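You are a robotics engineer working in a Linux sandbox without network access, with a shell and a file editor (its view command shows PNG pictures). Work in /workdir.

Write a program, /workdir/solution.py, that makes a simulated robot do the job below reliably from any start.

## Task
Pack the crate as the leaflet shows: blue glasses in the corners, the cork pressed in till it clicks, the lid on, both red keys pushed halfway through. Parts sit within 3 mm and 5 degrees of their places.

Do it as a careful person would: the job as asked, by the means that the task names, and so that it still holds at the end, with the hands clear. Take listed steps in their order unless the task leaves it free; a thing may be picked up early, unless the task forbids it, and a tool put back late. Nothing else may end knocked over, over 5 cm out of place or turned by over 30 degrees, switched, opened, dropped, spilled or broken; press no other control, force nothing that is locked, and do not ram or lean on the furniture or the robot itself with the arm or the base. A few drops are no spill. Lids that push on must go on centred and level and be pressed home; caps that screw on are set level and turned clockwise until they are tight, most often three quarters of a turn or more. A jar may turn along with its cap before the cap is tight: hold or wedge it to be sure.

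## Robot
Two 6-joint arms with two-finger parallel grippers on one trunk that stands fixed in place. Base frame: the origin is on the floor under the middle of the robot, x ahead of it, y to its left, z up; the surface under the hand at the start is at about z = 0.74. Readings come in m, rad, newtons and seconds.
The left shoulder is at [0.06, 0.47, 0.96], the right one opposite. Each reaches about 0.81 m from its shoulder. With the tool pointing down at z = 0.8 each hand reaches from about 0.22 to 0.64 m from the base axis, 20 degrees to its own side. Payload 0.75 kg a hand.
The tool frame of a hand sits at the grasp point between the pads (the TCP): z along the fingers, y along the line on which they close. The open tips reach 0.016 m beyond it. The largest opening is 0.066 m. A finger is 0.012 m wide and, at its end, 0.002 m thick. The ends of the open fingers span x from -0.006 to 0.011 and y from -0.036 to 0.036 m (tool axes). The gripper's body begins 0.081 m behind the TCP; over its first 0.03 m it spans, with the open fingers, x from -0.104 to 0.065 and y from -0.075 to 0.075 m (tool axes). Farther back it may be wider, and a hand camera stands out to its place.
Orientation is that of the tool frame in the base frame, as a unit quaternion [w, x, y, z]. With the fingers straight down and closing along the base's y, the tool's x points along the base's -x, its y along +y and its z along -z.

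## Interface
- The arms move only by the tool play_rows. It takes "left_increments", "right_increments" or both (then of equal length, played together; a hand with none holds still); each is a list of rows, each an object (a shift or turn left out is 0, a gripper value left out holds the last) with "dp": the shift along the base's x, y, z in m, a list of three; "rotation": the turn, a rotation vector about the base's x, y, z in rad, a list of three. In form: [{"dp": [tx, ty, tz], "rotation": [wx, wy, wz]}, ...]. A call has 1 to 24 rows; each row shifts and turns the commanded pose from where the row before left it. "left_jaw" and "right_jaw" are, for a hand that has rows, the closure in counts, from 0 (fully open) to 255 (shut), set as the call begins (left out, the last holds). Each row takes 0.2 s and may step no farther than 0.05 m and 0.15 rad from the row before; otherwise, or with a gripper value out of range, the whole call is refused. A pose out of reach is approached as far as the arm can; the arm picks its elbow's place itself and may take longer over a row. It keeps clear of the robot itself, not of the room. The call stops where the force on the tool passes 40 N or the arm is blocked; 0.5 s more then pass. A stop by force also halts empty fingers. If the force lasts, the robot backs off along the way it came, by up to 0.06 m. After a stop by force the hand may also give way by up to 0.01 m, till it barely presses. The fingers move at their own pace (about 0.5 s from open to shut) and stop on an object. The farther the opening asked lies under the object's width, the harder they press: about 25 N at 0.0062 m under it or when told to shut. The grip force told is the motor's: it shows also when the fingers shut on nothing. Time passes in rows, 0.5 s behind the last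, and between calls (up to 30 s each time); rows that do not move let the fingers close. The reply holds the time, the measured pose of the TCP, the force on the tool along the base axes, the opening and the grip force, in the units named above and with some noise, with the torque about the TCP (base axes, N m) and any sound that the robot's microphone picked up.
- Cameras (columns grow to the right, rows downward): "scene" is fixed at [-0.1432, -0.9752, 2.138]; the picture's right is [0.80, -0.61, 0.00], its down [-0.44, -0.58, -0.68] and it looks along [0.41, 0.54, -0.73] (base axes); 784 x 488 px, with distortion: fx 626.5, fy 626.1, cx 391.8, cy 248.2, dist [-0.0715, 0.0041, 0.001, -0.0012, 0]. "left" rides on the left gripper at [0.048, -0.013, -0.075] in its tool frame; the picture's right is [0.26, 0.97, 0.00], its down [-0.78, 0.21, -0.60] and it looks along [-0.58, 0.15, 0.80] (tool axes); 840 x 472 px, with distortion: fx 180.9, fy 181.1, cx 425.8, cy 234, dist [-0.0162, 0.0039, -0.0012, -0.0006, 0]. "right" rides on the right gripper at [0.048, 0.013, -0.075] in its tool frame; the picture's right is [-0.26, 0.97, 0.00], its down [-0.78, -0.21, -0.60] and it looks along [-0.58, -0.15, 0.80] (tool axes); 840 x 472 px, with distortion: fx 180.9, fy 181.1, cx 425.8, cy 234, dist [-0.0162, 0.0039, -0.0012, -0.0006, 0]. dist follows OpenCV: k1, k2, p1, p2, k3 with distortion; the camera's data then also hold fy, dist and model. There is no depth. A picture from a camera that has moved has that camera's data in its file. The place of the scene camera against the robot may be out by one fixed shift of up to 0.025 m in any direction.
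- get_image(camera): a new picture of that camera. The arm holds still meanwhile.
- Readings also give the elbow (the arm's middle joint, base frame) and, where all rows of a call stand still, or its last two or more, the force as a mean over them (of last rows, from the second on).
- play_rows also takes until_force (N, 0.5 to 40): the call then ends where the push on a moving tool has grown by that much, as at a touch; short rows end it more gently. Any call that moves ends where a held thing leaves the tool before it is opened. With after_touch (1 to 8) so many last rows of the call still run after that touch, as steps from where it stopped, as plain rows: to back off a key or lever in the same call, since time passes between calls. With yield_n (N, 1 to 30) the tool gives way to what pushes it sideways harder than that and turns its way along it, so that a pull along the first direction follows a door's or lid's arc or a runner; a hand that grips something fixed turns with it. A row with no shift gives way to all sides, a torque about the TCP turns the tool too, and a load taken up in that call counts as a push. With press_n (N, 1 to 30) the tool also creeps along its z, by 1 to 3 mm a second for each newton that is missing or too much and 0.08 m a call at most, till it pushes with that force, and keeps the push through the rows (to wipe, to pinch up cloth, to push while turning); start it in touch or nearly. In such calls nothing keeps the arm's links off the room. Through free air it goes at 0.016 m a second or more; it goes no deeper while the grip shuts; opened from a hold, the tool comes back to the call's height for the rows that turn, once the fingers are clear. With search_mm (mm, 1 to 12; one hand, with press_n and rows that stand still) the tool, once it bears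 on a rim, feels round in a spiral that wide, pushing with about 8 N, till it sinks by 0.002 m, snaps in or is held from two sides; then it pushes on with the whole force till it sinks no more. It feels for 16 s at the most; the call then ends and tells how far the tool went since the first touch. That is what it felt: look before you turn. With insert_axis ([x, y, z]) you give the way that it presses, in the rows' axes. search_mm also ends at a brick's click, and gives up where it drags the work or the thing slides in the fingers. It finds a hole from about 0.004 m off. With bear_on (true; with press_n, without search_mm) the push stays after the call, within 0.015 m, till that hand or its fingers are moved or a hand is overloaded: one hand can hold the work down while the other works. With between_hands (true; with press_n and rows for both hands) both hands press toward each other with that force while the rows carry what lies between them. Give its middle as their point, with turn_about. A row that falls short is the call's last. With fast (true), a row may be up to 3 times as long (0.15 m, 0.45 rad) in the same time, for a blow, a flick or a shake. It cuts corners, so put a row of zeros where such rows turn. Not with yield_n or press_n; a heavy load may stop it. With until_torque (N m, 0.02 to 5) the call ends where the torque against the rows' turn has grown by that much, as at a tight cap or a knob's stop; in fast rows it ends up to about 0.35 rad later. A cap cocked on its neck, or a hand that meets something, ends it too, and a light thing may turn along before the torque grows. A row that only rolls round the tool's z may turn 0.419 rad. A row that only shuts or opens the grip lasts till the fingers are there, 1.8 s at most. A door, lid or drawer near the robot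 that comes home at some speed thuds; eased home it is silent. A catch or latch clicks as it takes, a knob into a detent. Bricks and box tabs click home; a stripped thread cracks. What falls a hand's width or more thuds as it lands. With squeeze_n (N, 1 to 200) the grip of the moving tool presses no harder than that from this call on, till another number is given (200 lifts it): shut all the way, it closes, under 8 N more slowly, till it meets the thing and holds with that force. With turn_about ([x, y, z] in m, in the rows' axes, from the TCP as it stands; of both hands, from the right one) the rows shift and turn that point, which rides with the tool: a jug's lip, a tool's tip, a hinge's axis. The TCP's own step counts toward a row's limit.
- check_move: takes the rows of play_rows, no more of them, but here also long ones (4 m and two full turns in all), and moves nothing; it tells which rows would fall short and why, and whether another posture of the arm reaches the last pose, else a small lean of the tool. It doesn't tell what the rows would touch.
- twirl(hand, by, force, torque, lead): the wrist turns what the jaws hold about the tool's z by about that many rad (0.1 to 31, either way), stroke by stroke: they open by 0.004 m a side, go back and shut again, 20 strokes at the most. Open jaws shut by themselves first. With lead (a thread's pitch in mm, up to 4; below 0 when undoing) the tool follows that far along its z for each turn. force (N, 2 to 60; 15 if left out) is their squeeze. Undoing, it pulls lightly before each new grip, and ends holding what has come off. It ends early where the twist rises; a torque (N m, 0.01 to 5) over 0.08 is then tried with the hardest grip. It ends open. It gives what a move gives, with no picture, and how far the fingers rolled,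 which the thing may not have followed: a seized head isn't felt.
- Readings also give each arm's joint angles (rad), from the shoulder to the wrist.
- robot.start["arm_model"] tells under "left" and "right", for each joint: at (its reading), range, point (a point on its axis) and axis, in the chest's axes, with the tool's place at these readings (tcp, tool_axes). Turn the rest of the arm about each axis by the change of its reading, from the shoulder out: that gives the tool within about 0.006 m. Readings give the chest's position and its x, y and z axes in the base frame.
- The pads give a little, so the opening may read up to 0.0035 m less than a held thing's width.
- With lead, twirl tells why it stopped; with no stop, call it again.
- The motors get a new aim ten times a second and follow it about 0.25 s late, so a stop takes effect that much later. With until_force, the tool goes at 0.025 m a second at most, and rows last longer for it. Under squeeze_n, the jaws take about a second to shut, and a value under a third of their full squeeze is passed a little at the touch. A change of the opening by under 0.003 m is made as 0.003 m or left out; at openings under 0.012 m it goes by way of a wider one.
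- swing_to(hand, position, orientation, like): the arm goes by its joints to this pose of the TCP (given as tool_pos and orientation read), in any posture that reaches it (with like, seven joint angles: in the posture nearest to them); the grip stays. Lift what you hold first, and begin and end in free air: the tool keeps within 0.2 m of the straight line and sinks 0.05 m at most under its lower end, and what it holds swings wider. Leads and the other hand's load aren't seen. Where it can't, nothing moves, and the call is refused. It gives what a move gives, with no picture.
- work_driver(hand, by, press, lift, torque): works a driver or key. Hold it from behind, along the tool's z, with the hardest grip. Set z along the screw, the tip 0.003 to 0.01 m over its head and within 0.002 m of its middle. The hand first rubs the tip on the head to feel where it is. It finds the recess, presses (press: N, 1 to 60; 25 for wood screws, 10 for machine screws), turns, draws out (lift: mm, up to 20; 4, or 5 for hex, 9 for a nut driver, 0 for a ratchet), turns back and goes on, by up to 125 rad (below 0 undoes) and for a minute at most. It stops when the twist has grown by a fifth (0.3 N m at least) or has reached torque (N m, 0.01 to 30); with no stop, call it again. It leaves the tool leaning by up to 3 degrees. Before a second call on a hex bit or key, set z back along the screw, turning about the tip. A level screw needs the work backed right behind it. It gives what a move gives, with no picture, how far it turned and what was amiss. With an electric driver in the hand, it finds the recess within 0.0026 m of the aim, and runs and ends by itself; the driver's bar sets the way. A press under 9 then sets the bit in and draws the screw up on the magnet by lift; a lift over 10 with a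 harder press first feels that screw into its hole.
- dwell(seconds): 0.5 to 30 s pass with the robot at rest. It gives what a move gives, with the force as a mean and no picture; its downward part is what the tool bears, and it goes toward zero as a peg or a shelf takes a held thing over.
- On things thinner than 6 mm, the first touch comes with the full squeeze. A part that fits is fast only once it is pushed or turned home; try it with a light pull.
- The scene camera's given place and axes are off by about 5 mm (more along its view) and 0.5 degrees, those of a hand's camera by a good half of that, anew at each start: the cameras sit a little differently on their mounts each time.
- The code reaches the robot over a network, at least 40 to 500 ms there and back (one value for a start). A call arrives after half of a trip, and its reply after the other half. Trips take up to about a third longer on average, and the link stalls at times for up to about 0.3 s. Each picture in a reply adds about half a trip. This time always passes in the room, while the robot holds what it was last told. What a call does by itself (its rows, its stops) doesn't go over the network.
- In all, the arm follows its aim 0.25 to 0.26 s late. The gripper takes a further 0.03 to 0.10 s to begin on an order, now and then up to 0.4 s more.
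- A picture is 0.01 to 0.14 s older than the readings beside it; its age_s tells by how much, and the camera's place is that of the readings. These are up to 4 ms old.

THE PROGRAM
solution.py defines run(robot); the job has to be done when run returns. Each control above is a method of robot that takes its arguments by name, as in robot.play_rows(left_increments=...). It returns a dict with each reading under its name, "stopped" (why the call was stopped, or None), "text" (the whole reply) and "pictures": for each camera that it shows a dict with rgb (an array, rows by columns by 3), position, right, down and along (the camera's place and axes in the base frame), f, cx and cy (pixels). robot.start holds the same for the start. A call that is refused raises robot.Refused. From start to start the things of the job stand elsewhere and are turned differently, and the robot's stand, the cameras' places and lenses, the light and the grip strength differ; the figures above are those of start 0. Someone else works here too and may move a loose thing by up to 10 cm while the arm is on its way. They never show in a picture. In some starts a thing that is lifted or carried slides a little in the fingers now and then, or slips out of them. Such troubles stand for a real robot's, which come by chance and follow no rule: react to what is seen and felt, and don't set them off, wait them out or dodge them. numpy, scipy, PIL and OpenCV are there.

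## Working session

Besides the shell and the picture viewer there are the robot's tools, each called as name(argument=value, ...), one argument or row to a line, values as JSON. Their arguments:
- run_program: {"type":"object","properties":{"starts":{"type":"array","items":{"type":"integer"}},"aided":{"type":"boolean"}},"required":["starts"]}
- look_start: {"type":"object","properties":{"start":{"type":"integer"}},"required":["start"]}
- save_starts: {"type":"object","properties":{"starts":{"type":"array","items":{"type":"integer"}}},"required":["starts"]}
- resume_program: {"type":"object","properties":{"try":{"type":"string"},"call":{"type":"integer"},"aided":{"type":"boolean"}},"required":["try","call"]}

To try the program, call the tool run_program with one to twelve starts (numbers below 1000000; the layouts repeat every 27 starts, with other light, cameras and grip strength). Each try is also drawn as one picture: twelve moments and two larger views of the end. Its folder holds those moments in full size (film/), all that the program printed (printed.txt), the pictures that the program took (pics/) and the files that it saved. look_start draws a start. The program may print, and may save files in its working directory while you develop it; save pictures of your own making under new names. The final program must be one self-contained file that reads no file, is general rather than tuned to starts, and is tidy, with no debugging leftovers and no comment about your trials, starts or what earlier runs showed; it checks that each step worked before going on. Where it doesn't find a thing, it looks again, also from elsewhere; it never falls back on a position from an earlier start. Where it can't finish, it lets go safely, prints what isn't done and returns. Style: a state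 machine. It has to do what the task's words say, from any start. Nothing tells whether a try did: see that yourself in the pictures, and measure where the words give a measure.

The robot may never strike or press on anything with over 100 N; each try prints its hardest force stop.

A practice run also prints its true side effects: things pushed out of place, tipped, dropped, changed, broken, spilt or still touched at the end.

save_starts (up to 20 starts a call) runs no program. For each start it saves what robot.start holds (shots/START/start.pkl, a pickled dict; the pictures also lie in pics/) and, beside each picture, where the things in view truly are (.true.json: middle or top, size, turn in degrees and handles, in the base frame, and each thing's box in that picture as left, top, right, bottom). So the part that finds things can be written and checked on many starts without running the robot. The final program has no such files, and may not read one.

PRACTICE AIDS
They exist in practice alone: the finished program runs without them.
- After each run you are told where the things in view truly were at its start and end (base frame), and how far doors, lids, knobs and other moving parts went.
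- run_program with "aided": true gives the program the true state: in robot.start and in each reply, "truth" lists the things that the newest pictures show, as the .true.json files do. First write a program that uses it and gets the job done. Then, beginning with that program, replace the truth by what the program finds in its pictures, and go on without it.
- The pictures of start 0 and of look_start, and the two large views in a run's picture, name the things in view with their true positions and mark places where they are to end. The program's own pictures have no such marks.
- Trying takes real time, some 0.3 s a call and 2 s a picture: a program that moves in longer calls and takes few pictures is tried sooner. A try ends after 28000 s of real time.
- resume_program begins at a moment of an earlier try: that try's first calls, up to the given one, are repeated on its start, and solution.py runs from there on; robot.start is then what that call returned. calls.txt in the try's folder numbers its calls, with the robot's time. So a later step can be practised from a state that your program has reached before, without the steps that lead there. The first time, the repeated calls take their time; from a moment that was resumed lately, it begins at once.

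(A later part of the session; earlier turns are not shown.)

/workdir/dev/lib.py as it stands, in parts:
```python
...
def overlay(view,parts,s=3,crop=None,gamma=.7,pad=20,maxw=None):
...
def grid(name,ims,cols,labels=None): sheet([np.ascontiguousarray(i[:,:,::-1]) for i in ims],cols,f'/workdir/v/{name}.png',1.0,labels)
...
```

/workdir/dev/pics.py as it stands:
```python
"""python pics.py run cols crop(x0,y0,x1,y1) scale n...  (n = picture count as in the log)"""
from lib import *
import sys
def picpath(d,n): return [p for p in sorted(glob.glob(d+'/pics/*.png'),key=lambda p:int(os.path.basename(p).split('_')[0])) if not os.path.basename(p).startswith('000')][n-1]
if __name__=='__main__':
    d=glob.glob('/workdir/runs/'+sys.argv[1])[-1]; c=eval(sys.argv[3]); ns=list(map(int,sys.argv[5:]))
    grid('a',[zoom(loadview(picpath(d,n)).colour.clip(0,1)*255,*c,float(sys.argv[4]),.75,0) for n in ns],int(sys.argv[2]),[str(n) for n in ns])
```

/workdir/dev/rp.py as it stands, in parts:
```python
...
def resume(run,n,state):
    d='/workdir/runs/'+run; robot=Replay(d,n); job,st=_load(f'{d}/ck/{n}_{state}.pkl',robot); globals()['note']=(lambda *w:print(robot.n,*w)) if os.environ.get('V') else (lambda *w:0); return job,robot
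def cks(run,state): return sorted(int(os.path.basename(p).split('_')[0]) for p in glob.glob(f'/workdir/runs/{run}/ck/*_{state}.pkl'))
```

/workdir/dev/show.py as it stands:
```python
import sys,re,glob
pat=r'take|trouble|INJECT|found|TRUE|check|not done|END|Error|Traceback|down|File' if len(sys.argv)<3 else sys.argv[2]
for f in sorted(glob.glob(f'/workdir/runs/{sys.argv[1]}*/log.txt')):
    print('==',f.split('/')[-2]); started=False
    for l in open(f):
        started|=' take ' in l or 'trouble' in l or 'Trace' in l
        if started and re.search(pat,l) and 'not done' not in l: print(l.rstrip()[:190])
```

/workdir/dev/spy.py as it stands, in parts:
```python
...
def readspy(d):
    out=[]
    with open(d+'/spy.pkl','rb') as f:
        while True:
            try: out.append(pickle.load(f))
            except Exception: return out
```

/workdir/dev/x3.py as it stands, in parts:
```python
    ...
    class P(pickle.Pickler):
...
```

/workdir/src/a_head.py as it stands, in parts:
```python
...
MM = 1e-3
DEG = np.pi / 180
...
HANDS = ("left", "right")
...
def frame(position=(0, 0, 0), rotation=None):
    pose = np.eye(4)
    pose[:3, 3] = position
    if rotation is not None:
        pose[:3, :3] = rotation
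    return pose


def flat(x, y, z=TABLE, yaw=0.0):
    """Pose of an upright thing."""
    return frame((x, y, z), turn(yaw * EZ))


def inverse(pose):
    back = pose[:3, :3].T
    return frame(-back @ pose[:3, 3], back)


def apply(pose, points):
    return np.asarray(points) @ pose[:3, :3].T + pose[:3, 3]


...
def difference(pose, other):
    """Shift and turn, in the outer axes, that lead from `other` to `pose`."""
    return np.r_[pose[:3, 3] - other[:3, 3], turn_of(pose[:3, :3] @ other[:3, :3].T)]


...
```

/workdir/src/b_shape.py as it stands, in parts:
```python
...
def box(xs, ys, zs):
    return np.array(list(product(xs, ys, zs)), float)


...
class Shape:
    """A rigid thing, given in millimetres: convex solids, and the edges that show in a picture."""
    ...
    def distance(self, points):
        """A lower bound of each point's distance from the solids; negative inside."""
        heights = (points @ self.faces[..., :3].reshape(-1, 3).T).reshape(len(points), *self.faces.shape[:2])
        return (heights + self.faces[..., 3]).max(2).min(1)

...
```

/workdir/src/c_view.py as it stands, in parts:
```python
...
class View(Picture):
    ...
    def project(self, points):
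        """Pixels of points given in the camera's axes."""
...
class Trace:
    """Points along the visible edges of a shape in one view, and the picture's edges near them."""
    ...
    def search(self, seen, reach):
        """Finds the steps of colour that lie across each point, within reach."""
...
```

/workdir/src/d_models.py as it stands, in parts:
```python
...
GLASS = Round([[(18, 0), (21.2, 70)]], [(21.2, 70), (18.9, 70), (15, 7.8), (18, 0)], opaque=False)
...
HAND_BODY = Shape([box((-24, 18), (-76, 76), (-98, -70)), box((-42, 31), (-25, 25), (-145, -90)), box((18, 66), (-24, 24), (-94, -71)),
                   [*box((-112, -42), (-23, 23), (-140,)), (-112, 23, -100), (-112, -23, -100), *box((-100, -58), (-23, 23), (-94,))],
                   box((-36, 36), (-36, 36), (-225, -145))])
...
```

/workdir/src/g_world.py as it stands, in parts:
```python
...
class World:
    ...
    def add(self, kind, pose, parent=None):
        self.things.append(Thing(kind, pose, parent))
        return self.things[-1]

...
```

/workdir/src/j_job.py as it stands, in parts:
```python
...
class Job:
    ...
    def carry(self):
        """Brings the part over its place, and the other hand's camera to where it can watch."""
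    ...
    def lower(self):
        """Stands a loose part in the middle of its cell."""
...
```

View /workdir/v/a.png

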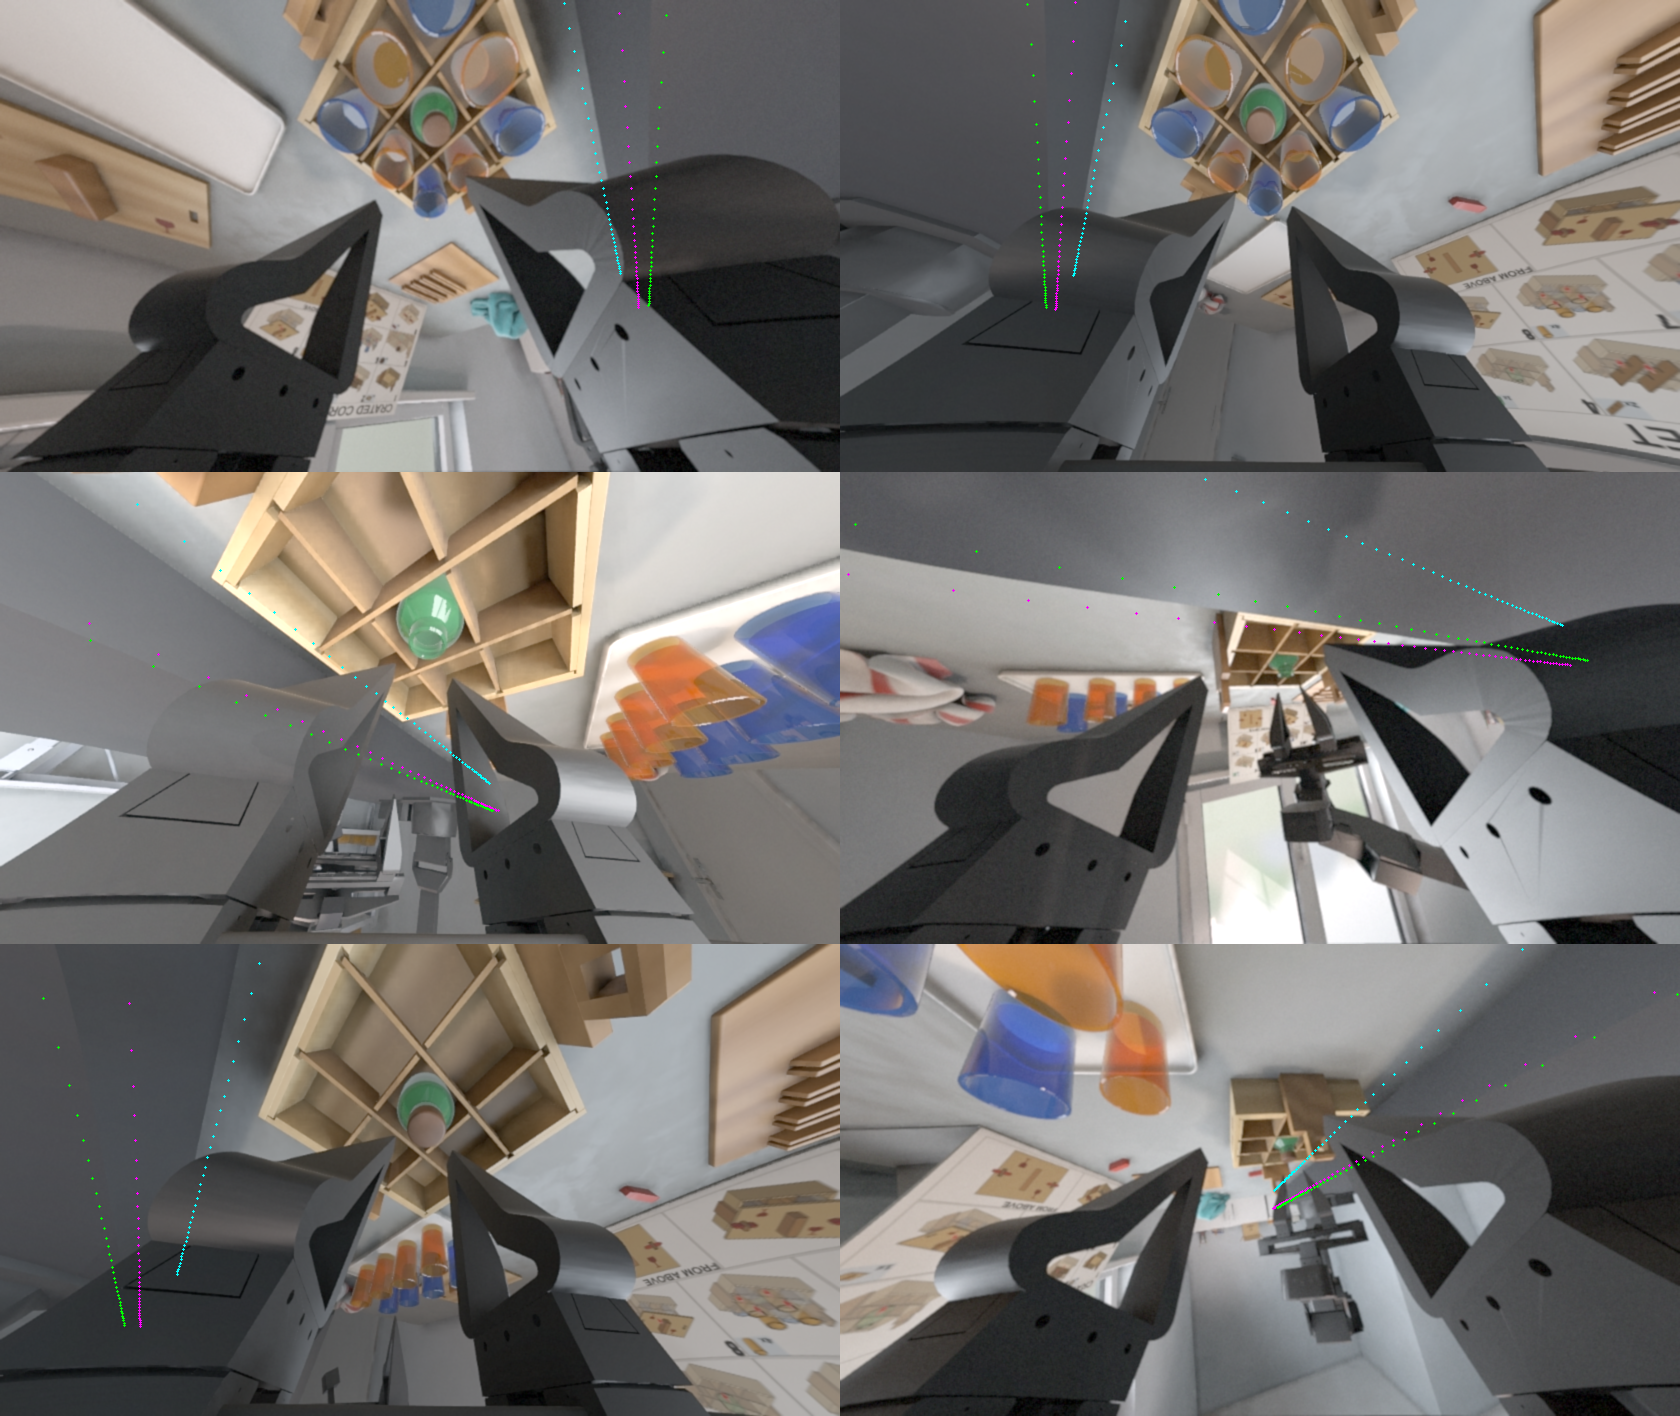

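```bash
cd /workdir/dev && sed -n 1,60p ../src/b_shape.py; cat > z2.py <<'E'
from rp import *
np.set_printoptions(precision=3,suppress=True,linewidth=200)
STAND=Shape([box((0,180),(-650,650),(0,93))]); print(len(STAND.wire))
rows=[]
for d in sorted(glob.glob('/workdir/runs/01[2-8]_*')):
    if not os.path.exists(d+'/spy.pkl'): continue
    for i,(nm,k,r) in enumerate(readspy(d)):
        if nm not in('play_rows','swing_to'): continue
        for h in HANDS:
            q=r[h+'_orientation']; T=frame(r[h+'_tool_pos'],Rotation.from_quat(np.roll(q,-1)).as_matrix())
            g=STAND.distance(apply(inverse(flat(0,0))@T,HAND_BODY.wire)).min()
            if g<.025: rows.append((round(g*1000),d[-11:],i,h,T[:3,3]))
seen=set()
for r in sorted(rows,key=lambda r:r[0]):
    if (r[1],r[2]//6) not in seen and len(seen)<24: seen.add((r[1],r[2]//6)); print(*r)
print([r for r in rows if r[1]=='018_start60' and r[2]>380])
E
python z2.py
```

```text
# ---------------------------------------------------------------- shapes


def box(xs, ys, zs):
    return np.array(list(product(xs, ys, zs)), float)


def loop(points):
    return [(a, b) for a, b in zip(points, [*points[1:], points[0]])]


def rectangle(x, y, z, centre=(0, 0)):
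    return [(centre[0] + a * x, centre[1] + b * y, z) for a, b in ((1, 1), (-1, 1), (-1, -1), (1, -1))]


def circle(radius, z, count=24):
    angles = np.arange(count) * 2 * np.pi / count
    return np.c_[radius * np.cos(angles), radius * np.sin(angles), np.full(count, z)]


def stack(*loops):
    """The edges of a solid through loops with equally many corners."""
    return [edge for points in loops for edge in loop(points)] + [pair for a, b in zip(loops, loops[1:]) for pair in zip(a, b)]


class Shape:
    """A rigid thing, given in millimetres: convex solids, and the edges that show in a picture."""

    def __init__(self, solids, edges=(), opaque=True):
        self.corners = [np.array(solid, float) * MM for solid in solids]
        self.hulls = [ConvexHull(corners) for corners in self.corners]
        faces = [np.unique(hull.equations.round(7), axis=0) for hull in self.hulls]
        most = max(len(f) for f in faces)
        self.faces = np.array([f[np.arange(most) % len(f)] for f in faces])
        self.edges = np.array(edges, float).reshape(-1, 2, 3) * MM
        self.opaque = opaque
        self.vertices = np.concatenate(self.corners)
        self.low, self.high = self.vertices.min(0), self.vertices.max(0)
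        self.middle = (self.low + self.high) / 2
        self.radius = np.linalg.norm(self.vertices - self.middle, axis=1).max()

    def outline(self, eye):
        """The edges to look for from a point of view."""
        return self.edges

    def hides(self, eye, points, margin):
        """Which of the points are out of sight behind the solids, grown by the margin."""
        rays, middle = points - eye, self.middle - eye
        nearest = (rays @ middle / (rays * rays).sum(1)).clip(0, 1)
        close = np.linalg.norm(nearest[:, None] * rays - middle, axis=1) < self.radius + abs(margin)
        if close.any():
            normals, offsets = self.faces[..., :3], self.faces[..., 3]
            start = normals @ eye + offsets - margin
            slope = (rays[close] @ normals.reshape(-1, 3).T).reshape(-1, *start.shape)
            crossing = -start / np.where(np.abs(slope) < 1e-12, 1e-12, slope)
            entry = np.where(slope < 0, crossing, 0).max(2).clip(0)
            leave = np.where(slope >= 0, crossing, 1).min(2).clip(max=1)
            close[close] = (entry < leave).any(1)
        return close

1264
-5 018_start60 394 left [ 0.28  -0.173  0.859]
-5 018_start60 397 left [ 0.282 -0.173  0.86 ]
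-5 018_start60 402 left [ 0.281 -0.173  0.859]
4 018_start60 383 left [ 0.296 -0.243  0.871]
5 018_start60 384 left [ 0.296 -0.244  0.872]
8 018_start61 83 left [0.227 0.    0.79 ]
14 014_start13 220 left [ 0.301 -0.02   0.791]
14 017_start51 99 left [0.225 0.004 0.792]
16 /012_start5 49 left [0.219 0.002 0.79 ]
17 014_start13 283 left [0.303 0.034 0.791]
17 /016_start9 230 left [0.303 0.026 0.791]
18 /012_start0 214 left [0.3   0.014 0.792]
18 /012_start5 193 left [0.302 0.034 0.787]
18 /013_start5 48 left [0.221 0.002 0.791]
18 /014_start0 254 left [0.301 0.011 0.786]
18 /016_start0 189 left [ 0.3   -0.045  0.794]
18 018_start62 289 left [ 0.307 -0.034  0.798]
19 /012_start0 179 left [ 0.302 -0.043  0.792]
19 /012_start0 180 left [ 0.302 -0.042  0.789]
19 /013_start5 191 left [0.303 0.032 0.787]
19 /013_start5 192 left [0.303 0.032 0.787]
19 014_start13 73 right [ 0.226 -0.002  0.792]
19 014_start13 188 left [0.277 0.01  0.788]
19 /016_start9 187 left [ 0.305 -0.029  0.791]
[(4, '018_start60', 383, 'left', array([ 0.296, -0.243,  0.871])), (5, '018_start60', 384, 'left', array([ 0.296, -0.244,  0.872])), (-4, '018_start60', 393, 'left', array([ 0.281, -0.173,  0.861])), (-5, '018_start60', 394, 'left', array([ 0.28 , -0.173,  0.859])), (-5, '018_start60', 397, 'left', array([ 0.282, -0.173,  0.86 ])), (-5, '018_start60', 398, 'left', array([ 0.282, -0.172,  0.859])), (-4, '018_start60', 401, 'left', array([ 0.281, -0.173,  0.86 ])), (-5, '018_start60', 402, 'left', array([ 0.281, -0.173,  0.859]))]
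```

```bash
cd /workdir && cat dev/c3.py | head -40; python dev/show.py 018 'take .*glass|seated|check|TRUE' | grep -A3 "take .* glass" | grep -v '^--' | cut -c1-170 | head -64
```

```text
from l3 import *
PLUG,HEAD=Round([[(8,0),(8.8,8)]],[]),Round([[(12.4,8),(12.4,20)]],[])
def paleness(view,seen,others):
    light=[]
    for part,cover in((PLUG,HEAD),(HEAD,PLUG)):
        pts=apply(seen,part.cloud[0]); pts=pts[view.shows(pts,[*others,(cover,seen)])]
        light.append((view.sample(view.project(pts)[None]).mean() if len(pts) else np.nan,len(pts)))
    return light
ims=[]
def test(tag,job,pose,views):
    W=job.world; oth=[t for t in W.things if t.kind is not Kinds.cork]; row=[]
    for g in Kinds.cork.guesses(pose):
        m=W.match(Kinds.cork,g,views,np.repeat([3.5*MM,4*DEG],3),oth); v=m.view; seen=inverse(v.pose)@m.pose
        (a,n),(b,k)=paleness(v,seen,in_view(v,oth)); row.append('tilt %3.0f z %.0f sup %.2f tint %.2f plug %.2f/%d head %.2f'%(tilt_of(m.pose)/DEG,apply(m.pose,CORK.middle)[2]/MM,m.support,m.tint,a,n,b))
    ims.append(overlay(m.view,[(CORK,seen)],maxw=160,pad=8)[:120,:120]); print(tag,*row,sep=' | ')
for run in ['018_start63','017_start42','017_start43','017_start49','017_start52','016_start10','016_start0','016_start9']:
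    for l in open(f'/workdir/runs/{run}/log.txt'):
        if 'take cork' in l:
            n=int(l[:4]); job,robot,views=views_after(run,n,'choose'); pose=job.world.one(Kinds.cork).pose
            for v in views[:2]: test((run,n),job,pose,[v])
robot=Replay('/workdir/runs/018_start61',0); job=Job(robot); job.wake(); views=job.scout.survey(0)
m=job.world.fallen(Kinds.cork,Chart(views),views,3)[0]; test('lying',job,m.pose,views)
 129  43  282 take blue glass right 1.1 [593.4 -179.8 778.1] lean 20 stretch 0.566 to [365.2 56.0 747.5]
 151  47  318 take blue glass right 1.1 [589.8 -181.4 781.4] lean 20 stretch 0.565 to [365.2 56.0 747.5]
 171  51  354   seated [0.2 0.5 -0.4 0.8 -0.3 0.1] [1.1 2.5 1.7] 39.7
 174  52  357   check blue glass True [-4.9 -1.2 -1.1 0.1 -0.2 -0.0]
 174  52  357   TRUE blue cordial glass [50.0 53.0 43.0] yaw 75.0 tilt 0 crate [3.5 1.4 0.1]
 174  52  357 take blue glass left 2.6 [360.6 55.3 781.4] lean 10 stretch 0.487 to [365.4 56.5 747.5]
 197  56  400   seated [-0.5 0.5 -0.6 0.1 0.3 -0.3] [0.0 0.5 -0.6] 39.4
 200  57  404   check blue glass True [0.4 0.5 -1.1 1.0 0.3 -0.0]
 200  57  404   TRUE blue cordial glass [55.0 55.0 43.0] yaw -1.0 tilt 0 crate [3.4 0.4 -0.0]
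 200  57  404 take blue glass right 0.9 [591.0 -246.0 779.7] lean 22 stretch 0.524 to [256.4 55.4 747.5]
 227  61  453 take blue glass right 0.9 [592.7 -314.7 777.3] lean 20 stretch 0.502 to [256.4 55.4 747.5]
 249  65  497   seated [-0.9 0.2 -1.2 0.2 -0.1 0.1] [0.3 -0.9 4.6] 39.7
 252  66  501   check blue glass True [-4.3 -0.1 -1.0 0.2 -0.3 0.0]
 252  66  501   TRUE blue cordial glass [-60.0 54.0 43.0] yaw -16.0 tilt 0 crate [-0.2 0.2 0.2]
 252  66  501 take blue glass left 3.0 [248.3 54.9 781.5] lean 0 stretch 0.463 to [252.6 55.0 747.5]
 282  70  553   seated [-0.1 -0.4 -0.5 0.1 -0.0 0.5] [0.3 -0.5 0.4] 40.0
 285  71  556   check blue glass True [0.7 -0.6 -1.8 -1.3 1.7 0.0]
 285  71  556   TRUE blue cordial glass [-54.0 55.0 43.0] yaw -15.0 tilt 0 crate [3.4 -0.2 -0.0]
 285  71  556 take blue glass right 1.1 [593.5 -381.6 777.0] lean 10 stretch 0.512 to [366.4 -55.3 747.5]
 309  75  604   seated [1.1 1.0 0.0 -0.0 0.6 -0.4] [-1.6 -2.9 0.1] 39.1
 312  76  608   check blue glass True [-2.6 1.1 -0.4 -0.6 -0.2 -0.0]
 312  76  608   TRUE blue cordial glass [52.0 -54.0 43.0] yaw 1.0 tilt 0 crate [-1.3 -0.2 0.1]
 312  76  608 take blue glass right 2.6 [359.2 -53.9 782.1] lean 10 stretch 0.478 to [361.8 -55.1 747.5]
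 337  80  649   seated [1.5 1.1 -0.1 0.2 -0.1 0.1] [-0.2 -0.9 0.5] 38.6
 340  81  653   check blue glass True [-1.9 0.9 -0.3 -0.7 -0.1 0.0]
 340  81  653   TRUE blue cordial glass [53.0 -54.0 43.0] yaw 77.0 tilt 0 crate [-0.8 -0.4 0.1]
 340  81  653 take blue glass left 16.5 [535.3 10.7 763.0] lean 40 stretch 0.507 to [270.0 -260.0 740.0]
 368  90  744 take blue glass left 11.7 [532.9 20.6 758.1] lean 30 stretch 0.534 to [270.0 -260.0 740.0]
== 018_start61
 134  43  336 take blue glass right 0.9 [532.6 -219.2 777.9] lean 20 stretch 0.502 to [368.7 55.7 747.6]
 172  55  415 take blue glass right 0.9 [533.3 -217.2 778.9] lean 20 stretch 0.504 to [369.0 55.9 747.6]
 195  59  460   seated [-0.4 -0.5 -0.3 -0.5 -0.7 0.2] [-3.8 -5.5 1.1] 40.1
 198  60  464   check blue glass True [-0.1 0.5 -0.8 -0.3 0.5 -0.0]
 198  60  464   TRUE blue cordial glass [55.0 55.0 43.0] yaw 79.0 tilt 0 crate [0.1 2.2 0.0]
 198  60  464 take blue glass right 0.9 [537.3 -284.2 778.6] lean 20 stretch 0.474 to [259.1 55.2 747.5]
 220  64  504   seated [0.1 -0.6 0.1 0.4 -0.4 0.0] [0.9 0.9 1.1] 40.1
 223  65  508   check blue glass True [-1.4 0.7 -0.6 0.1 -0.1 0.0]
 223  65  508   TRUE blue cordial glass [-57.0 56.0 43.0] yaw -11.0 tilt 0 crate [-1.2 2.3 0.1]
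 223  65  508 take orange glass right 5.0 [466.4 -224.2 777.5] lean 18 stretch 0.463 to [312.6 55.3 747.5]
 246  69  549 take orange glass right 5.0 [470.2 -227.3 778.6] lean 20 stretch 0.467 to [312.6 55.3 747.5]
 270  73  592   seated [0.7 -1.4 -0.5 0.6 0.2 -0.1] [0.2 -2.3 5.1] 38.9
 273  74  596   check orange glass True [-2.8 -0.9 -0.7 0.6 -0.2 -0.0]
 273  74  596   TRUE orange cordial glass [-4.0 53.0 43.0] yaw -82.0 tilt 0 crate [0.2 2.1 -0.1]
 273  74  596 take orange glass right 7.5 [311.4 54.2 781.8] lean 20 stretch 0.562 to [314.2 55.1 747.5]
 278  75  607 take orange glass right 11.1 [309.4 54.5 781.5] lean 29 stretch 0.556 to [314.2 55.1 747.5]
 300  79  643   seated [0.2 0.4 -0.5 0.4 -0.4 0.2] [1.2 0.9 0.4] 40.7
 303  80  646   check orange glass True [-0.4 2.0 -0.5 0.0 0.2 -0.0]
 303  80  646   TRUE orange cordial glass [-1.0 57.0 43.0] yaw 53.0 tilt 0 crate [0.0 2.7 -0.0]
 303  80  646 take orange glass right 1.0 [470.6 -288.2 780.0] lean 9 stretch 0.448 to [369.0 0.6 747.5]
 326  84  688   seated [-0.1 -1.0 -0.1 -0.3 -0.0 0.2] [0.8 1.0 0.1] 39.6
 329  85  692   check orange glass True [0.1 0.1 -0.9 0.2 0.1 0.0]
 329  85  692   TRUE orange cordial glass [55.0 -1.0 43.0] yaw -72.0 tilt 0 crate [0.3 2.3 0.0]
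```

```bash
cd /workdir && cat dev/f1.py; sed -n 60,106p src/b_shape.py; cat dev/ed.py; cat dev/p1.py
```

```text
"""bench: metrics of true and false candidates"""
from l3 import *
import l3
def quiet(*w): pass
def metrics(W,kind,m,views):
    pose=m.pose; space=min([foot(kind.shape,pose)-TABLE]+[gap(kind.shape,pose,o.shape,o.pose,0.02) for o in W.things])
    S=[(shown(v,kind.shape,pose,W.things),v) for v in views]; sh=max(s for s,_ in S)
    use=sorted([(s/size(pose[:3,3]-v.pose[:3,3])**2,v) for s,v in S if s>.15],key=lambda e:-e[0])[:2]
    tot=nov=sup=0; ins=[]; outs=[]
    for _,view in use:
        seen=inverse(view.pose)@pose; others=in_view(view,W.things)
        t=Trace(view,kind.shape,seen,others,3.0)
        if t.count<3: continue
        t.search(seen,2); w=t.pull(np.zeros(t.count),0.8)[1]; new=np.ones(t.count,bool)
        for shape,at in others:
            if size(np.cross(unit(apply(at,shape.middle)),unit(apply(seen,kind.shape.middle))))>shape.radius/size(apply(at,shape.middle))+kind.shape.radius/size(seen[:3,3]): continue
            k=Trace(view,shape,at,others,2.0)
            if not k.count: continue
            k.locate(at); d=t.origin[:,None]-k.origin
            new&=~((np.linalg.norm(d,axis=2)<3)&(abs((d*k.normal).sum(2))<1.5)&(abs(t.tangent@k.tangent.T)>.9)).any(1)
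        tot+=t.weight.sum(); sup+=w.sum(); nov+=w[new].sum()
        a,b=Patch(view,kind.shape,kind.tint or WOOD,seen,others).means(seen[None]); ins.append(a[0]); outs.append(b[0])
    return dict(kind=kind.name,support=m.support,tint=m.tint,count=m.count,space=space/MM,shown=sh,sup2=sup/max(tot,1),novel=nov/max(tot,1),ins=np.mean(ins or [0]),outs=np.mean(outs or [0]),pos=apply(pose,kind.shape.middle)/MM,tilt=tilt_of(pose)/DEG)
KINDS=[Kinds.slots_up,Kinds.flask,Kinds.cork,Kinds.blue,Kinds.orange,Kinds.key,Kinds.lid]
def bench(tag,job,views,out):
    W=job.world; charts=[Chart(views,TABLE+(g+16)*MM) for g in (0,WALL_TOP)]
    for kind in KINDS:
        for c,ch in enumerate(charts):
            for m in W.fallen(kind,ch,views,3)[:4]:
                if m.support>.4: out.append({**metrics(W,kind,m,views),'tag':tag,'how':'fallen%d'%c})
    for t in list(W.things):
        if t.kind in KINDS and not t.place and t.parent not in job.arms:
            W.things.remove(t); m=W.match(t.kind,t.pose,views,np.repeat([2*MM,2*DEG],3),W.things)
            if m.count: out.append({**metrics(W,t.kind,m,views),'tag':tag,'how':'known'})
            W.things.append(t)
if __name__=='__main__':
    out=[]; half=int(sys.argv[1])
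    jobs=[(r,0) for r in ('018_start60','018_start61','018_start62','018_start63','017_start42','017_start43','017_start49','017_start52','016_start10','016_start17')]
    jobs=[('017_start51',517),('017_start46',190)]+[(r,n) for r in ('018_start60','018_start61','018_start62','018_start63') for n in cks(r,'search')[:4]]+jobs[1:]
    for run,n in jobs[half::2]:
        try:
            if n: job,robot,views=views_after(run,n)
            else:
                robot=Replay('/workdir/runs/'+run,0); job=Job(robot); rp.note=quiet; job.wake(); views=job.scout.survey(0)
        except BaseException as e: print(run,n,'skip',repr(e)); continue
        if not views: continue
        rp.note=quiet
        job.world.things=[t for t in job.world.things if t.parent not in job.arms]
        if n: job.scout.take_stock(views)
        job.scout.find_missing(job.todo,views); t0=time.time(); bench((run,n),job,views,out); print(run,n,len(views),round(time.time()-t0),flush=True)
        pickle.dump(out,open(f'/tmp/f1_{half}.pkl','wb'))

    def distance(self, points):
        """A lower bound of each point's distance from the solids; negative inside."""
        heights = (points @ self.faces[..., :3].reshape(-1, 3).T).reshape(len(points), *self.faces.shape[:2])
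        return (heights + self.faces[..., 3]).max(2).min(1)

    @cached_property
    def wire(self):
        """Points every few millimetres along the creases of the solids."""
        points = [self.vertices]
        for hull in self.hulls:
            for face, (corners, beside) in enumerate(zip(hull.simplices, hull.neighbors)):
                for k, other in enumerate(beside):
                    if other > face and hull.equations[face, :3] @ hull.equations[other, :3] < 0.99:
                        a, b = hull.points[np.delete(corners, k)]
                        points.append(np.linspace(a, b, int(size(b - a) / (5 * MM)) + 2)[1:-1])
        points = np.concatenate(points)
        return points[np.unique((points / (2 * MM)).round(), axis=0, return_index=True)[1]]

    @cached_property
    def cloud(self):
        """Points spread through the solids, and points spread round them."""
        random = np.random.default_rng(0)
        inner = random.uniform(self.low, self.high, (3000, 3))
        rim = 4 * MM + 0.15 * self.radius
        outer = random.uniform(self.low - rim, self.high + rim, (600, 3))
        return inner[self.distance(inner) < -0.5 * MM][:70], outer[self.distance(outer) > 0]


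class Round(Shape):
    """A thing turned on a lathe: runs of (radius, height) that each make a convex solid, and rings."""

    def __init__(self, runs, rings, opaque=True):
        solids = [np.concatenate([circle(*point, 12) for point in run]) for run in runs]
        super().__init__(solids, [edge for ring in rings for edge in loop(circle(*ring))], opaque)
        self.flanks = np.array([pair for run in runs for pair in zip(run, run[1:])], float) * MM

    def outline(self, eye):
        radii, heights = self.flanks[..., 0], self.flanks[..., 1]
        taper = (radii[:, 1] - radii[:, 0]) / (heights[:, 1] - heights[:, 0])
        cosine = (radii[:, 0] + taper * (eye[2] - heights[:, 0])) / max(size(eye[:2]), 1e-6)
        radii = radii * (abs(cosine) < 1)[:, None]
        sides = []
        for sign in (-1, 1):
            angle = (np.arctan2(eye[1], eye[0]) + sign * np.arccos(cosine.clip(-1, 1)))[:, None]
            sides.append(np.dstack([radii * np.cos(angle), radii * np.sin(angle), np.where(radii > 0, heights, self.middle[2])]))
        return np.concatenate([self.edges, *sides])
def edit(p,*pairs):
    p='/workdir/src/'+p; s=open(p).read()
    for a,b in zip(pairs[::2],pairs[1::2]):
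        if isinstance(a,tuple):
            i=s.index(a[0]); a=s[i:s.index(a[1],i) if a[1] else None]
        assert s.count(a)==1,(p,s.count(a),a)
        s=s.replace(a,b)
    open(p,'w').write(s)
"""plans the whole job on the true layouts with ideal moves"""
from lib import *
import sys
note=lambda *w:0
def truth(s):
    T={}
    for f in glob.glob(f'/workdir/shots/{s}/pics/*.true.json'):
        for t in json.load(open(f))['things']: T[(t['name'],tuple(t['centre']))]=t
    return list(T.values())
def make(s):
    T=truth(s); g=lambda n:[t for t in T if t['name']==n]
    st=pickle.load(open(f'/workdir/shots/{s}/start.pkl','rb')); job=Job(FakeRobot(st)); W=job.world
    P=lambda t,z=TABLE:flat(*t['centre'][:2],z,(t['yaw']+90)*DEG)
    job.crate=W.add(Kinds.crate,P(g('plywood crate')[0])); W.add(Kinds.lid,P(g('crate lid')[0]))
    rack=W.add(Kinds.rack,P(min(g('card divider'),key=lambda t:t['centre'][0]))@frame((-RACK_SLOTS[0]*MM,0,0)))
    for kind,x in zip([Kinds.slots_up]*2+[Kinds.slots_down]*2,RACK_SLOTS): W.add(kind,frame((x*MM,0,BOARD*MM)),rack)
    def add(kind,p): W.add(kind,p).put(p,W.under(p[:3,3]))
    f=g('green flask')[0]; add(Kinds.flask,P(f,f['centre'][2]-.029))
    for t in g('red lid key'): add(Kinds.key,P(t,t['centre'][2])@(frame(rotation=about_y(np.pi/2)) if 60<t['tilt']<120 else np.eye(4)))
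    B=sorted(g('blue cordial glass'),key=lambda t:-t['centre'][1]); O=sorted(g('orange cordial glass'),key=lambda t:-t['centre'][1])
    for t in B: add(Kinds.blue,P(t,.744)); add(Kinds.orange,shifted(P(t,.744),np.subtract(O[0]['centre'],B[0]['centre'])))
    add(Kinds.cork,flat(.33,.45))
    W.add(Kinds.leaflet,flat(job.crate.pose[0,3]+.235,.14))
    for a in job.arms: a.joints=a.solve(job.pilot.home(a))
    job.inspections=0; job.scout.find_tray()
    return job
if __name__=='__main__':
  for s in map(int,sys.argv[1:]):
    job=make(s); out=[]; t0=time.time()
    try:
        for _ in range(26):
            if not job.todo: break
            job.choose(); p=job.plan; tool=p.thing.pose@p.grasp.pose
            if p.cost>3 and p.thing.kind.period and p.thing.kind is not Kinds.slots_down or p.thing.kind is Kinds.lid or not p.place or p.thing.kind is Kinds.key: out.append('%s%s%s:%.1f/%d'%('' if p.place else '*',p.thing.kind.name.split()[-1],p.arm.hand[0].upper(),p.cost,np.arccos(-tool[2,2])/DEG))
            goal=p.goal
            if p.thing is job.crate and len(job.way)>1: out.append("via")
            if goal[2,2]<-.7: goal=goal@frame(rotation=about_y(np.pi))
            p.thing.put(goal,job.crate if p.place else None)
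            if p.place: p.thing.place=job.todo.pop(0); job.moves=0
    except Trouble as e: out.append('TROUBLE '+str(e))
    print(s,'%.0fs'%(time.time()-t0),*out,flush=True)
```

```bash
cd /workdir && sed -n '70,80p;106,116p;128,138p' runs/018_start60/log.txt | cut -c1-210
```

```text
 151  47  318 take blue glass right 1.1 [589.8 -181.4 781.4] lean 20 stretch 0.565 to [365.2 56.0 747.5]
 154  48  326   track blue glass 0.75 0.45 tint 0.68 105 [1.6 -0.3 -3.3] [0.6 -0.0 -0.0]
 156  49  328   track blue glass 0.71 0.45 tint 0.73 265 [0.1 0.1 -0.2] [0.1 -0.2 0.0]
 159  49  333   shut [-0.4 1.0 1.0 -0.2 -0.3 -0.1] opening 39.7 [-0.4 0.8 3.7]
 162  49  342   watcher False [388.2 449.6 982.6] [0.2 -0.0 -1.0]
 163  50  342   compare 55/195 74/239 [-1.3 -0.5 2.9 2.1 -3.9 -0.6] [0.4 0.6 0.2 -0.0 -0.2 0.1] [0.0 0.0 0.0 0.0 0.0 0.0]
 166  51  346   compare 56/197 77/275 [0.5 0.0 -2.0 -0.7 -0.2 0.2] [-0.5 -0.1 0.5 -0.0 -0.1 -0.1] [0.0 0.0 0.0 0.0 0.0 0.0]
 171  51  354   seated [0.2 0.5 -0.4 0.8 -0.3 0.1] [1.1 2.5 1.7] 39.7
 174  52  357   compare 64/160 78/352 [-5.1 -1.7 -0.2 0.0 -0.3 0.1] [-0.1 0.0 0.8 -0.1 -0.2 0.0] [0.0 0.0 0.0 0.0 0.0 0.0]
 174  52  357   check blue glass True [-4.9 -1.2 -1.1 0.1 -0.2 -0.0]
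 174  52  357   TRUE blue cordial glass [50.0 53.0 43.0] yaw 75.0 tilt 0 crate [3.5 1.4 0.1]
 227  61  453 take blue glass right 0.9 [592.7 -314.7 777.3] lean 20 stretch 0.502 to [256.4 55.4 747.5]
 230  62  464   track blue glass 0.77 0.44 tint 0.7 107 [-2.3 1.3 1.3] [0.8 0.7 -0.0]
 232  63  467   track blue glass 0.71 0.37 tint 0.76 266 [0.3 0.3 -0.5] [0.2 -0.3 -0.0]
 237  63  475   shut [-0.6 1.2 0.0 -0.3 0.1 0.3] opening 39.7 [-3.3 -0.8 2.6]
 241  63  486   watcher False [388.6 451.9 982.3] [0.2 0.0 -1.0]
 242  64  486   compare 67/204 78/223 [1.6 0.1 -0.3 -0.6 -0.4 -0.1] [-3.9 0.1 -0.0 0.1 0.2 0.1] [0.0 0.0 0.0 0.0 0.0 0.0]
 245  65  491   compare 65/204 73/214 [-0.1 0.1 0.0 -0.2 -0.0 -0.0] [0.9 -0.1 1.1 -0.4 0.4 0.2] [0.0 0.0 0.0 0.0 0.0 0.0]
 249  65  497   seated [-0.9 0.2 -1.2 0.2 -0.1 0.1] [0.3 -0.9 4.6] 39.7
 252  66  501   compare 63/162 76/259 [-3.1 0.1 -0.0 -0.2 0.0 -0.2] [0.4 0.6 1.0 -0.4 0.4 -0.1] [0.0 0.0 0.0 0.0 0.0 0.0]
 252  66  501   check blue glass True [-4.3 -0.1 -1.0 0.2 -0.3 0.0]
 252  66  501   TRUE blue cordial glass [-60.0 54.0 43.0] yaw -16.0 tilt 0 crate [-0.2 0.2 0.2]
 285  71  556 take blue glass right 1.1 [593.5 -381.6 777.0] lean 10 stretch 0.512 to [366.4 -55.3 747.5]
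 291  72  572   track blue glass 0.71 0.4 tint 0.76 100 [-2.0 0.8 -0.0] [-0.1 -0.3 -0.0]
 293  73  574   track blue glass 0.72 0.45 tint 0.72 260 [-0.4 0.4 0.5] [0.1 0.2 0.0]
 298  73  582   shut [0.1 -0.0 0.2 -0.4 0.3 0.1] opening 39.1 [1.0 0.2 8.4]
 302  73  594   watcher False [392.3 448.6 981.6] [0.2 -0.0 -1.0]
 303  74  594   compare 63/203 79/303 [1.9 0.3 -0.7 0.3 0.4 -0.0] [-3.8 0.4 0.2 0.2 0.7 0.1] [0.0 0.0 0.0 0.0 0.0 0.0]
 306  75  599   compare 66/203 79/323 [0.1 0.0 -0.1 0.0 -0.0 -0.0] [0.3 -0.4 0.9 -0.0 0.2 -0.0] [0.0 0.0 0.0 0.0 0.0 0.0]
 309  75  604   seated [1.1 1.0 0.0 -0.0 0.6 -0.4] [-1.6 -2.9 0.1] 39.1
 312  76  608   compare 68/165 78/355 [-3.6 0.1 -0.2 -0.6 0.2 0.1] [0.2 -0.1 0.7 0.1 0.5 0.0] [0.0 0.0 0.0 0.0 0.0 0.0]
 312  76  608   check blue glass True [-2.6 1.1 -0.4 -0.6 -0.2 -0.0]
 312  76  608   TRUE blue cordial glass [52.0 -54.0 43.0] yaw 1.0 tilt 0 crate [-1.3 -0.2 0.1]
```

```bash
cd /workdir/dev && cat > z1.py <<'E'
from rp import *
np.set_printoptions(precision=1,suppress=True,linewidth=220,formatter={'float':lambda x:'%5.1f'%x})
for run in ['018_start60','018_start61','017_start42','017_start43']:
    L=readspy('/workdir/runs/'+run); lines=open(f'/workdir/runs/{run}/log.txt').read().split('\n'); print(run)
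    for j,l in enumerate(lines):
        if 'take' in l: hand='left' if ' left ' in l else 'right'; glass='glass' in l
        if 'seated' in l and glass:
            n=int(l[:4]); c=next(x for x in lines[j:] if 'check' in x or 'trouble' in x); cmp=next(x for x in lines[j:] if 'compare' in x)
            def T(i): r=L[i][2]; return frame(r[hand+'_tool_pos'],Rotation.from_quat(np.roll(r[hand+'_orientation'],-1)).as_matrix())
            d=np.array(re.search(r'\[([^\]]*)\]',cmp).group(1).split(),float)
            k=n
            while L[k][0]!='get_image': k-=1
            a=T(n)
            print(hand[0],n,'moved',d[:2],'in tool',a[:3,:3].T@np.r_[d[:2],0],'| open',difference(T(n+1),a)[:3]/MM,'rise',difference(T(n+2),a)[:3]/MM,'| yaxis',a[:2,1]*10,'lean %2.0f'%(np.arccos(-a[2,2])/DEG),'F',np.array(L[n][2][hand+'_force']),'open %.1f'%(L[n+1][2][hand+'_grip_width']/MM),n-k)
E
python z1.py
```

```text
018_start60Traceback (most recent call last):
  File "/workdir/dev/z1.py", line 10, in <module>
    d=np.array(re.search(r'\[([^\]]*)\]',cmp).group(1).split(),float)
               ^^
NameError: name 're' is not defined. Did you forget to import 're'?
```

```bash
cd /workdir/dev && sed -i '1a import re' z1.py && python z1.py
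```

```text
018_start60
r 171 moved [ -5.1  -1.7] in tool [  4.6   2.3  -1.5] | open [  0.5  -0.4  -0.3] rise [  1.0   1.0  32.8] | yaxis [ -6.9   7.2] lean 19 F [  1.1   2.5   1.7] open 47.8 5
l 197 moved [  0.9   0.0] in tool [  0.6   0.7  -0.2] | open [  0.3  -0.4  -0.4] rise [ -0.4  -0.3  30.8] | yaxis [  7.3  -6.8] lean 15 F [  0.0   0.5  -0.6] open 47.3 4
r 249 moved [ -3.1   0.1] in tool [ -2.1   2.2   0.7] | open [ -0.3   0.3  -0.1] rise [  0.5   0.8  30.4] | yaxis [ -7.4  -6.7] lean 20 F [  0.3  -0.9   4.6] open 47.6 4
l 282 moved [  0.3  -0.5] in tool [ -0.0   0.6  -0.0] | open [  0.1   0.1  -0.2] rise [ -0.7   0.0  30.6] | yaxis [  5.5  -8.4] lean  3 F [  0.3  -0.5   0.4] open 47.8 6
r 309 moved [ -3.6   0.1] in tool [ -2.5   2.6   0.4] | open [  0.0   0.0   0.1] rise [  1.0   1.3  32.0] | yaxis [ -7.4  -6.8] lean 11 F [ -1.6  -2.9   0.1] open 48.1 3
r 337 moved [ -3.0  -0.6] in tool [ -1.6   2.6   0.2] | open [ -0.5  -0.7   0.2] rise [  0.9  -0.5  32.2] | yaxis [ -7.3  -6.8] lean 11 F [ -0.2  -0.9   0.5] open 47.6 6
018_start61
r 195 moved [ -0.1   1.5] in tool [ -1.0   1.1   0.3] | open [ -0.1   0.1  -0.3] rise [  0.6   1.3  28.4] | yaxis [ -7.4   6.7] lean 21 F [ -3.8  -5.5   1.1] open 48.1 5
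r 220 moved [ -1.7   1.4] in tool [ -2.1   0.1   0.6] | open [ -0.1  -0.3  -0.2] rise [  1.5   1.0  31.2] | yaxis [ -6.7  -7.4] lean 17 F [  0.9   0.9   1.1] open 48.1 4
r 270 moved [ -3.9   0.7] in tool [  2.0   3.4  -0.7] | open [ -1.7   0.5  -0.5] rise [ -2.3   0.6  32.5] | yaxis [ -7.4   6.7] lean 18 F [  0.2  -2.3   5.1] open 47.9 8
r 300 moved [ -0.8   2.0] in tool [ -1.8   0.7   1.0] | open [ -0.1  -0.2  -0.5] rise [  0.2   0.8  31.7] | yaxis [-10.0  -0.5] lean 29 F [  1.2   0.9   0.4] open 47.8 4
r 326 moved [ -0.1   1.6] in tool [ -1.1   1.1   0.1] | open [  0.3  -0.3  -0.5] rise [ -0.1   0.2  29.1] | yaxis [ -7.4   6.7] lean 10 F [  0.8   1.0   0.1] open 47.6 3
017_start42
r 398 moved [  1.5   1.1] in tool [ -1.1  -1.4   0.3] | open [  0.2   0.2  -0.4] rise [  1.9   0.0  28.7] | yaxis [-10.0   0.6] lean 20 F [  0.2  -1.0   5.0] open 48.4 5
r 423 moved [  0.9  -0.7] in tool [ -0.2  -1.1   0.0] | open [  0.1  -0.4  -0.5] rise [ -0.6   1.3  30.5] | yaxis [ -6.6   7.5] lean  9 F [ -1.0  -1.8  -0.5] open 47.8 3
r 448 moved [  0.7   0.5] in tool [ -0.9  -0.1  -0.0] | open [  0.3   0.2  -0.4] rise [  1.1   1.2  30.8] | yaxis [ -6.6   7.5] lean  2 F [ -1.8  -1.8   0.3] open 47.8 4
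r 473 moved [  1.3   1.2] in tool [ -1.3  -1.2  -0.1] | open [ -0.1   0.0  -0.3] rise [ -0.4   1.3  30.2] | yaxis [-10.0   0.6] lean  2 F [  0.0  -1.2   7.6] open 48.4 4
r 498 moved [  1.9   1.1] in tool [  0.4  -2.2  -0.2] | open [ -0.1  -0.3   0.0] rise [  0.7   0.8  30.3] | yaxis [ -7.5  -6.6] lean 20 F [ -0.5  -1.0   1.4] open 48.1 4
r 530 moved [  1.6   0.2] in tool [ -0.3  -1.6   0.0] | open [  0.1   0.0  -0.1] rise [  1.2   0.3  31.5] | yaxis [-10.0   0.7] lean 10 F [ -1.1  -0.3   4.0] open 48.5 11
r 558 moved [ -0.3   1.0] in tool [  0.9   0.4  -0.3] | open [ -1.3   0.7  -0.9] rise [ -1.6   2.3  30.5] | yaxis [  7.5   6.6] lean 19 F [ -0.3  -0.6   5.2] open 47.8 6
r 584 moved [  1.6  -0.6] in tool [  0.5  -1.6  -0.0] | open [  0.2   0.5  -0.3] rise [  0.1   2.1  30.2] | yaxis [-10.0   0.6] lean  2 F [ -0.3  -0.3   7.0] open 48.4 5
017_start43
r 329 moved [ -0.9  -0.9] in tool [  0.9   0.8  -0.3] | open [ -0.1  -0.3  -0.5] rise [  1.6  -0.3  30.9] | yaxis [-10.0   0.6] lean 18 F [ -0.3   0.0   0.5] open 48.0 2
r 352 moved [  0.1  -0.5] in tool [  0.2  -0.4  -0.0] | open [  0.1   0.2  -0.3] rise [  1.7   0.6  33.7] | yaxis [ -6.6   7.5] lean 10 F [  0.5  -1.4  -0.8] open 47.6 2
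r 385 moved [ -0.5   0.1] in tool [  0.5   0.1  -0.0] | open [ -2.0  -0.3  -3.1] rise [ -2.0   0.9  27.3] | yaxis [  0.7  10.0] lean  2 F [  2.5   0.7   9.1] open 48.4 12
r 411 moved [ -0.4  -1.8] in tool [  1.8   0.3   0.0] | open [ -0.6   0.1  -0.5] rise [  1.2   1.4  31.1] | yaxis [-10.0   0.5] lean  3 F [ -0.8  -2.0   3.9] open 48.4 5
r 459 moved [ -0.5  -1.9] in tool [  1.1   1.6  -0.3] | open [  0.0   0.4   0.2] rise [ -0.7   1.3  32.0] | yaxis [ -7.6  -6.5] lean 17 F [ -1.7  -4.1  -0.1] open 47.6 3
r 484 moved [ -0.6  -1.0] in tool [  1.0   0.5  -0.1] | open [  0.0   0.8   0.5] rise [  1.4   2.0  31.6] | yaxis [-10.0   0.7] lean  7 F [ -2.6  -3.5  -0.1] open 47.6 3
r 508 moved [  1.7  -0.6] in tool [ -1.4   0.9   0.6] | open [ -0.2  -0.4  -1.3] rise [  0.1   1.5  29.9] | yaxis [  7.5   6.6] lean 22 F [ -0.3  -1.4   3.0] open 47.6 3
r 578 moved [ -1.0  -3.2] in tool [  2.9   0.9  -1.5] | open [  0.2  -0.6  -0.7] rise [  2.6  -2.8  28.3] | yaxis [-10.0   0.3] lean 29 F [ -0.8  -0.4   0.1] open 48.0 3
r 646 moved [ -1.2  -0.9] in tool [  0.9   1.2  -0.4] | open [ -1.1  -2.3  -5.0] rise [  0.3  -3.0  23.6] | yaxis [-10.0   0.3] lean 28 F [ -0.5   1.3  10.0] open 47.6 12
r 673 moved [ -0.7  -1.7] in tool [  1.7   0.6   0.1] | open [  0.2  -0.2  -1.2] rise [  0.0  -0.7  28.4] | yaxis [-10.0   0.7] lean  3 F [ -1.7  -2.5   4.7] open 48.4 5
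l 709 moved [ -0.1  -0.5] in tool [ -0.3  -0.4   0.1] | open [  0.1   0.5  -0.6] rise [  0.5  -1.4  35.1] | yaxis [  7.4   6.7] lean 20 F [  0.4   0.1   2.8] open 48.0 7
r 765 moved [ -0.4  -0.8] in tool [  0.8  -0.3  -0.2] | open [  0.2  -0.7  -0.5] rise [  0.1   0.3  30.0] | yaxis [ -6.6   7.5] lean 11 F [  0.9   0.9   0.8] open 48.4 4
```

```bash
cd /workdir/dev && cat > z4.py <<'E'
from l3 import *
ims=[]
for run,ns in (('018_start60',(159,237,298)),('017_start42',(480,))):
  for n0 in ns:
    n=min(c for c in cks(run,'carry') if c>=n0); job,robot=resume(run,n,'carry')
    for a in job.arms: a.gentle=False
    st=job.carry
    cmp=job.scout.compare
    def c2(thing,views,pivot,spread):
        r=cmp(thing,views,pivot,spread); v=views[0]; seen=inverse(v.pose)@thing.pose
        t=Trace(v,GLASS,seen,(),3); P=v.project(apply(seen,t.points)); a=np.maximum(P.min(0)-12,0).astype(int); b=(P.max(0)+12).astype(int)
        ims.append(overlay(v,[(GLASS,seen)],crop=(*a,*b),s=3.5)); print(run,robot.n,thing.local[:3,3]/MM); return r
    job.scout.compare=c2
    try: job.carry(); job.lower()
    except BaseException as e: print(repr(e))
h=max(i.shape[0] for i in ims); w=max(i.shape[1] for i in ims)
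grid('a',[np.pad(i,((0,h-i.shape[0]),(0,w-i.shape[1]),(0,0))) for i in ims],4)
E
python z4.py
```

```text
018_start60 163 [16.9 -2.4 63.9]
018_start60 166 [17.1 -1.7 62. ]
018_start60 242 [22.9  0.5 58.8]
018_start60 245 [22.8  0.7 58.9]
018_start60 303 [16.3 -0.  60.7]
018_start60 306 [16.3 -0.  60.6]
017_start42 491 [24.1  0.7 66.8]
017_start42 494 [24.5  0.7 66.4]
```

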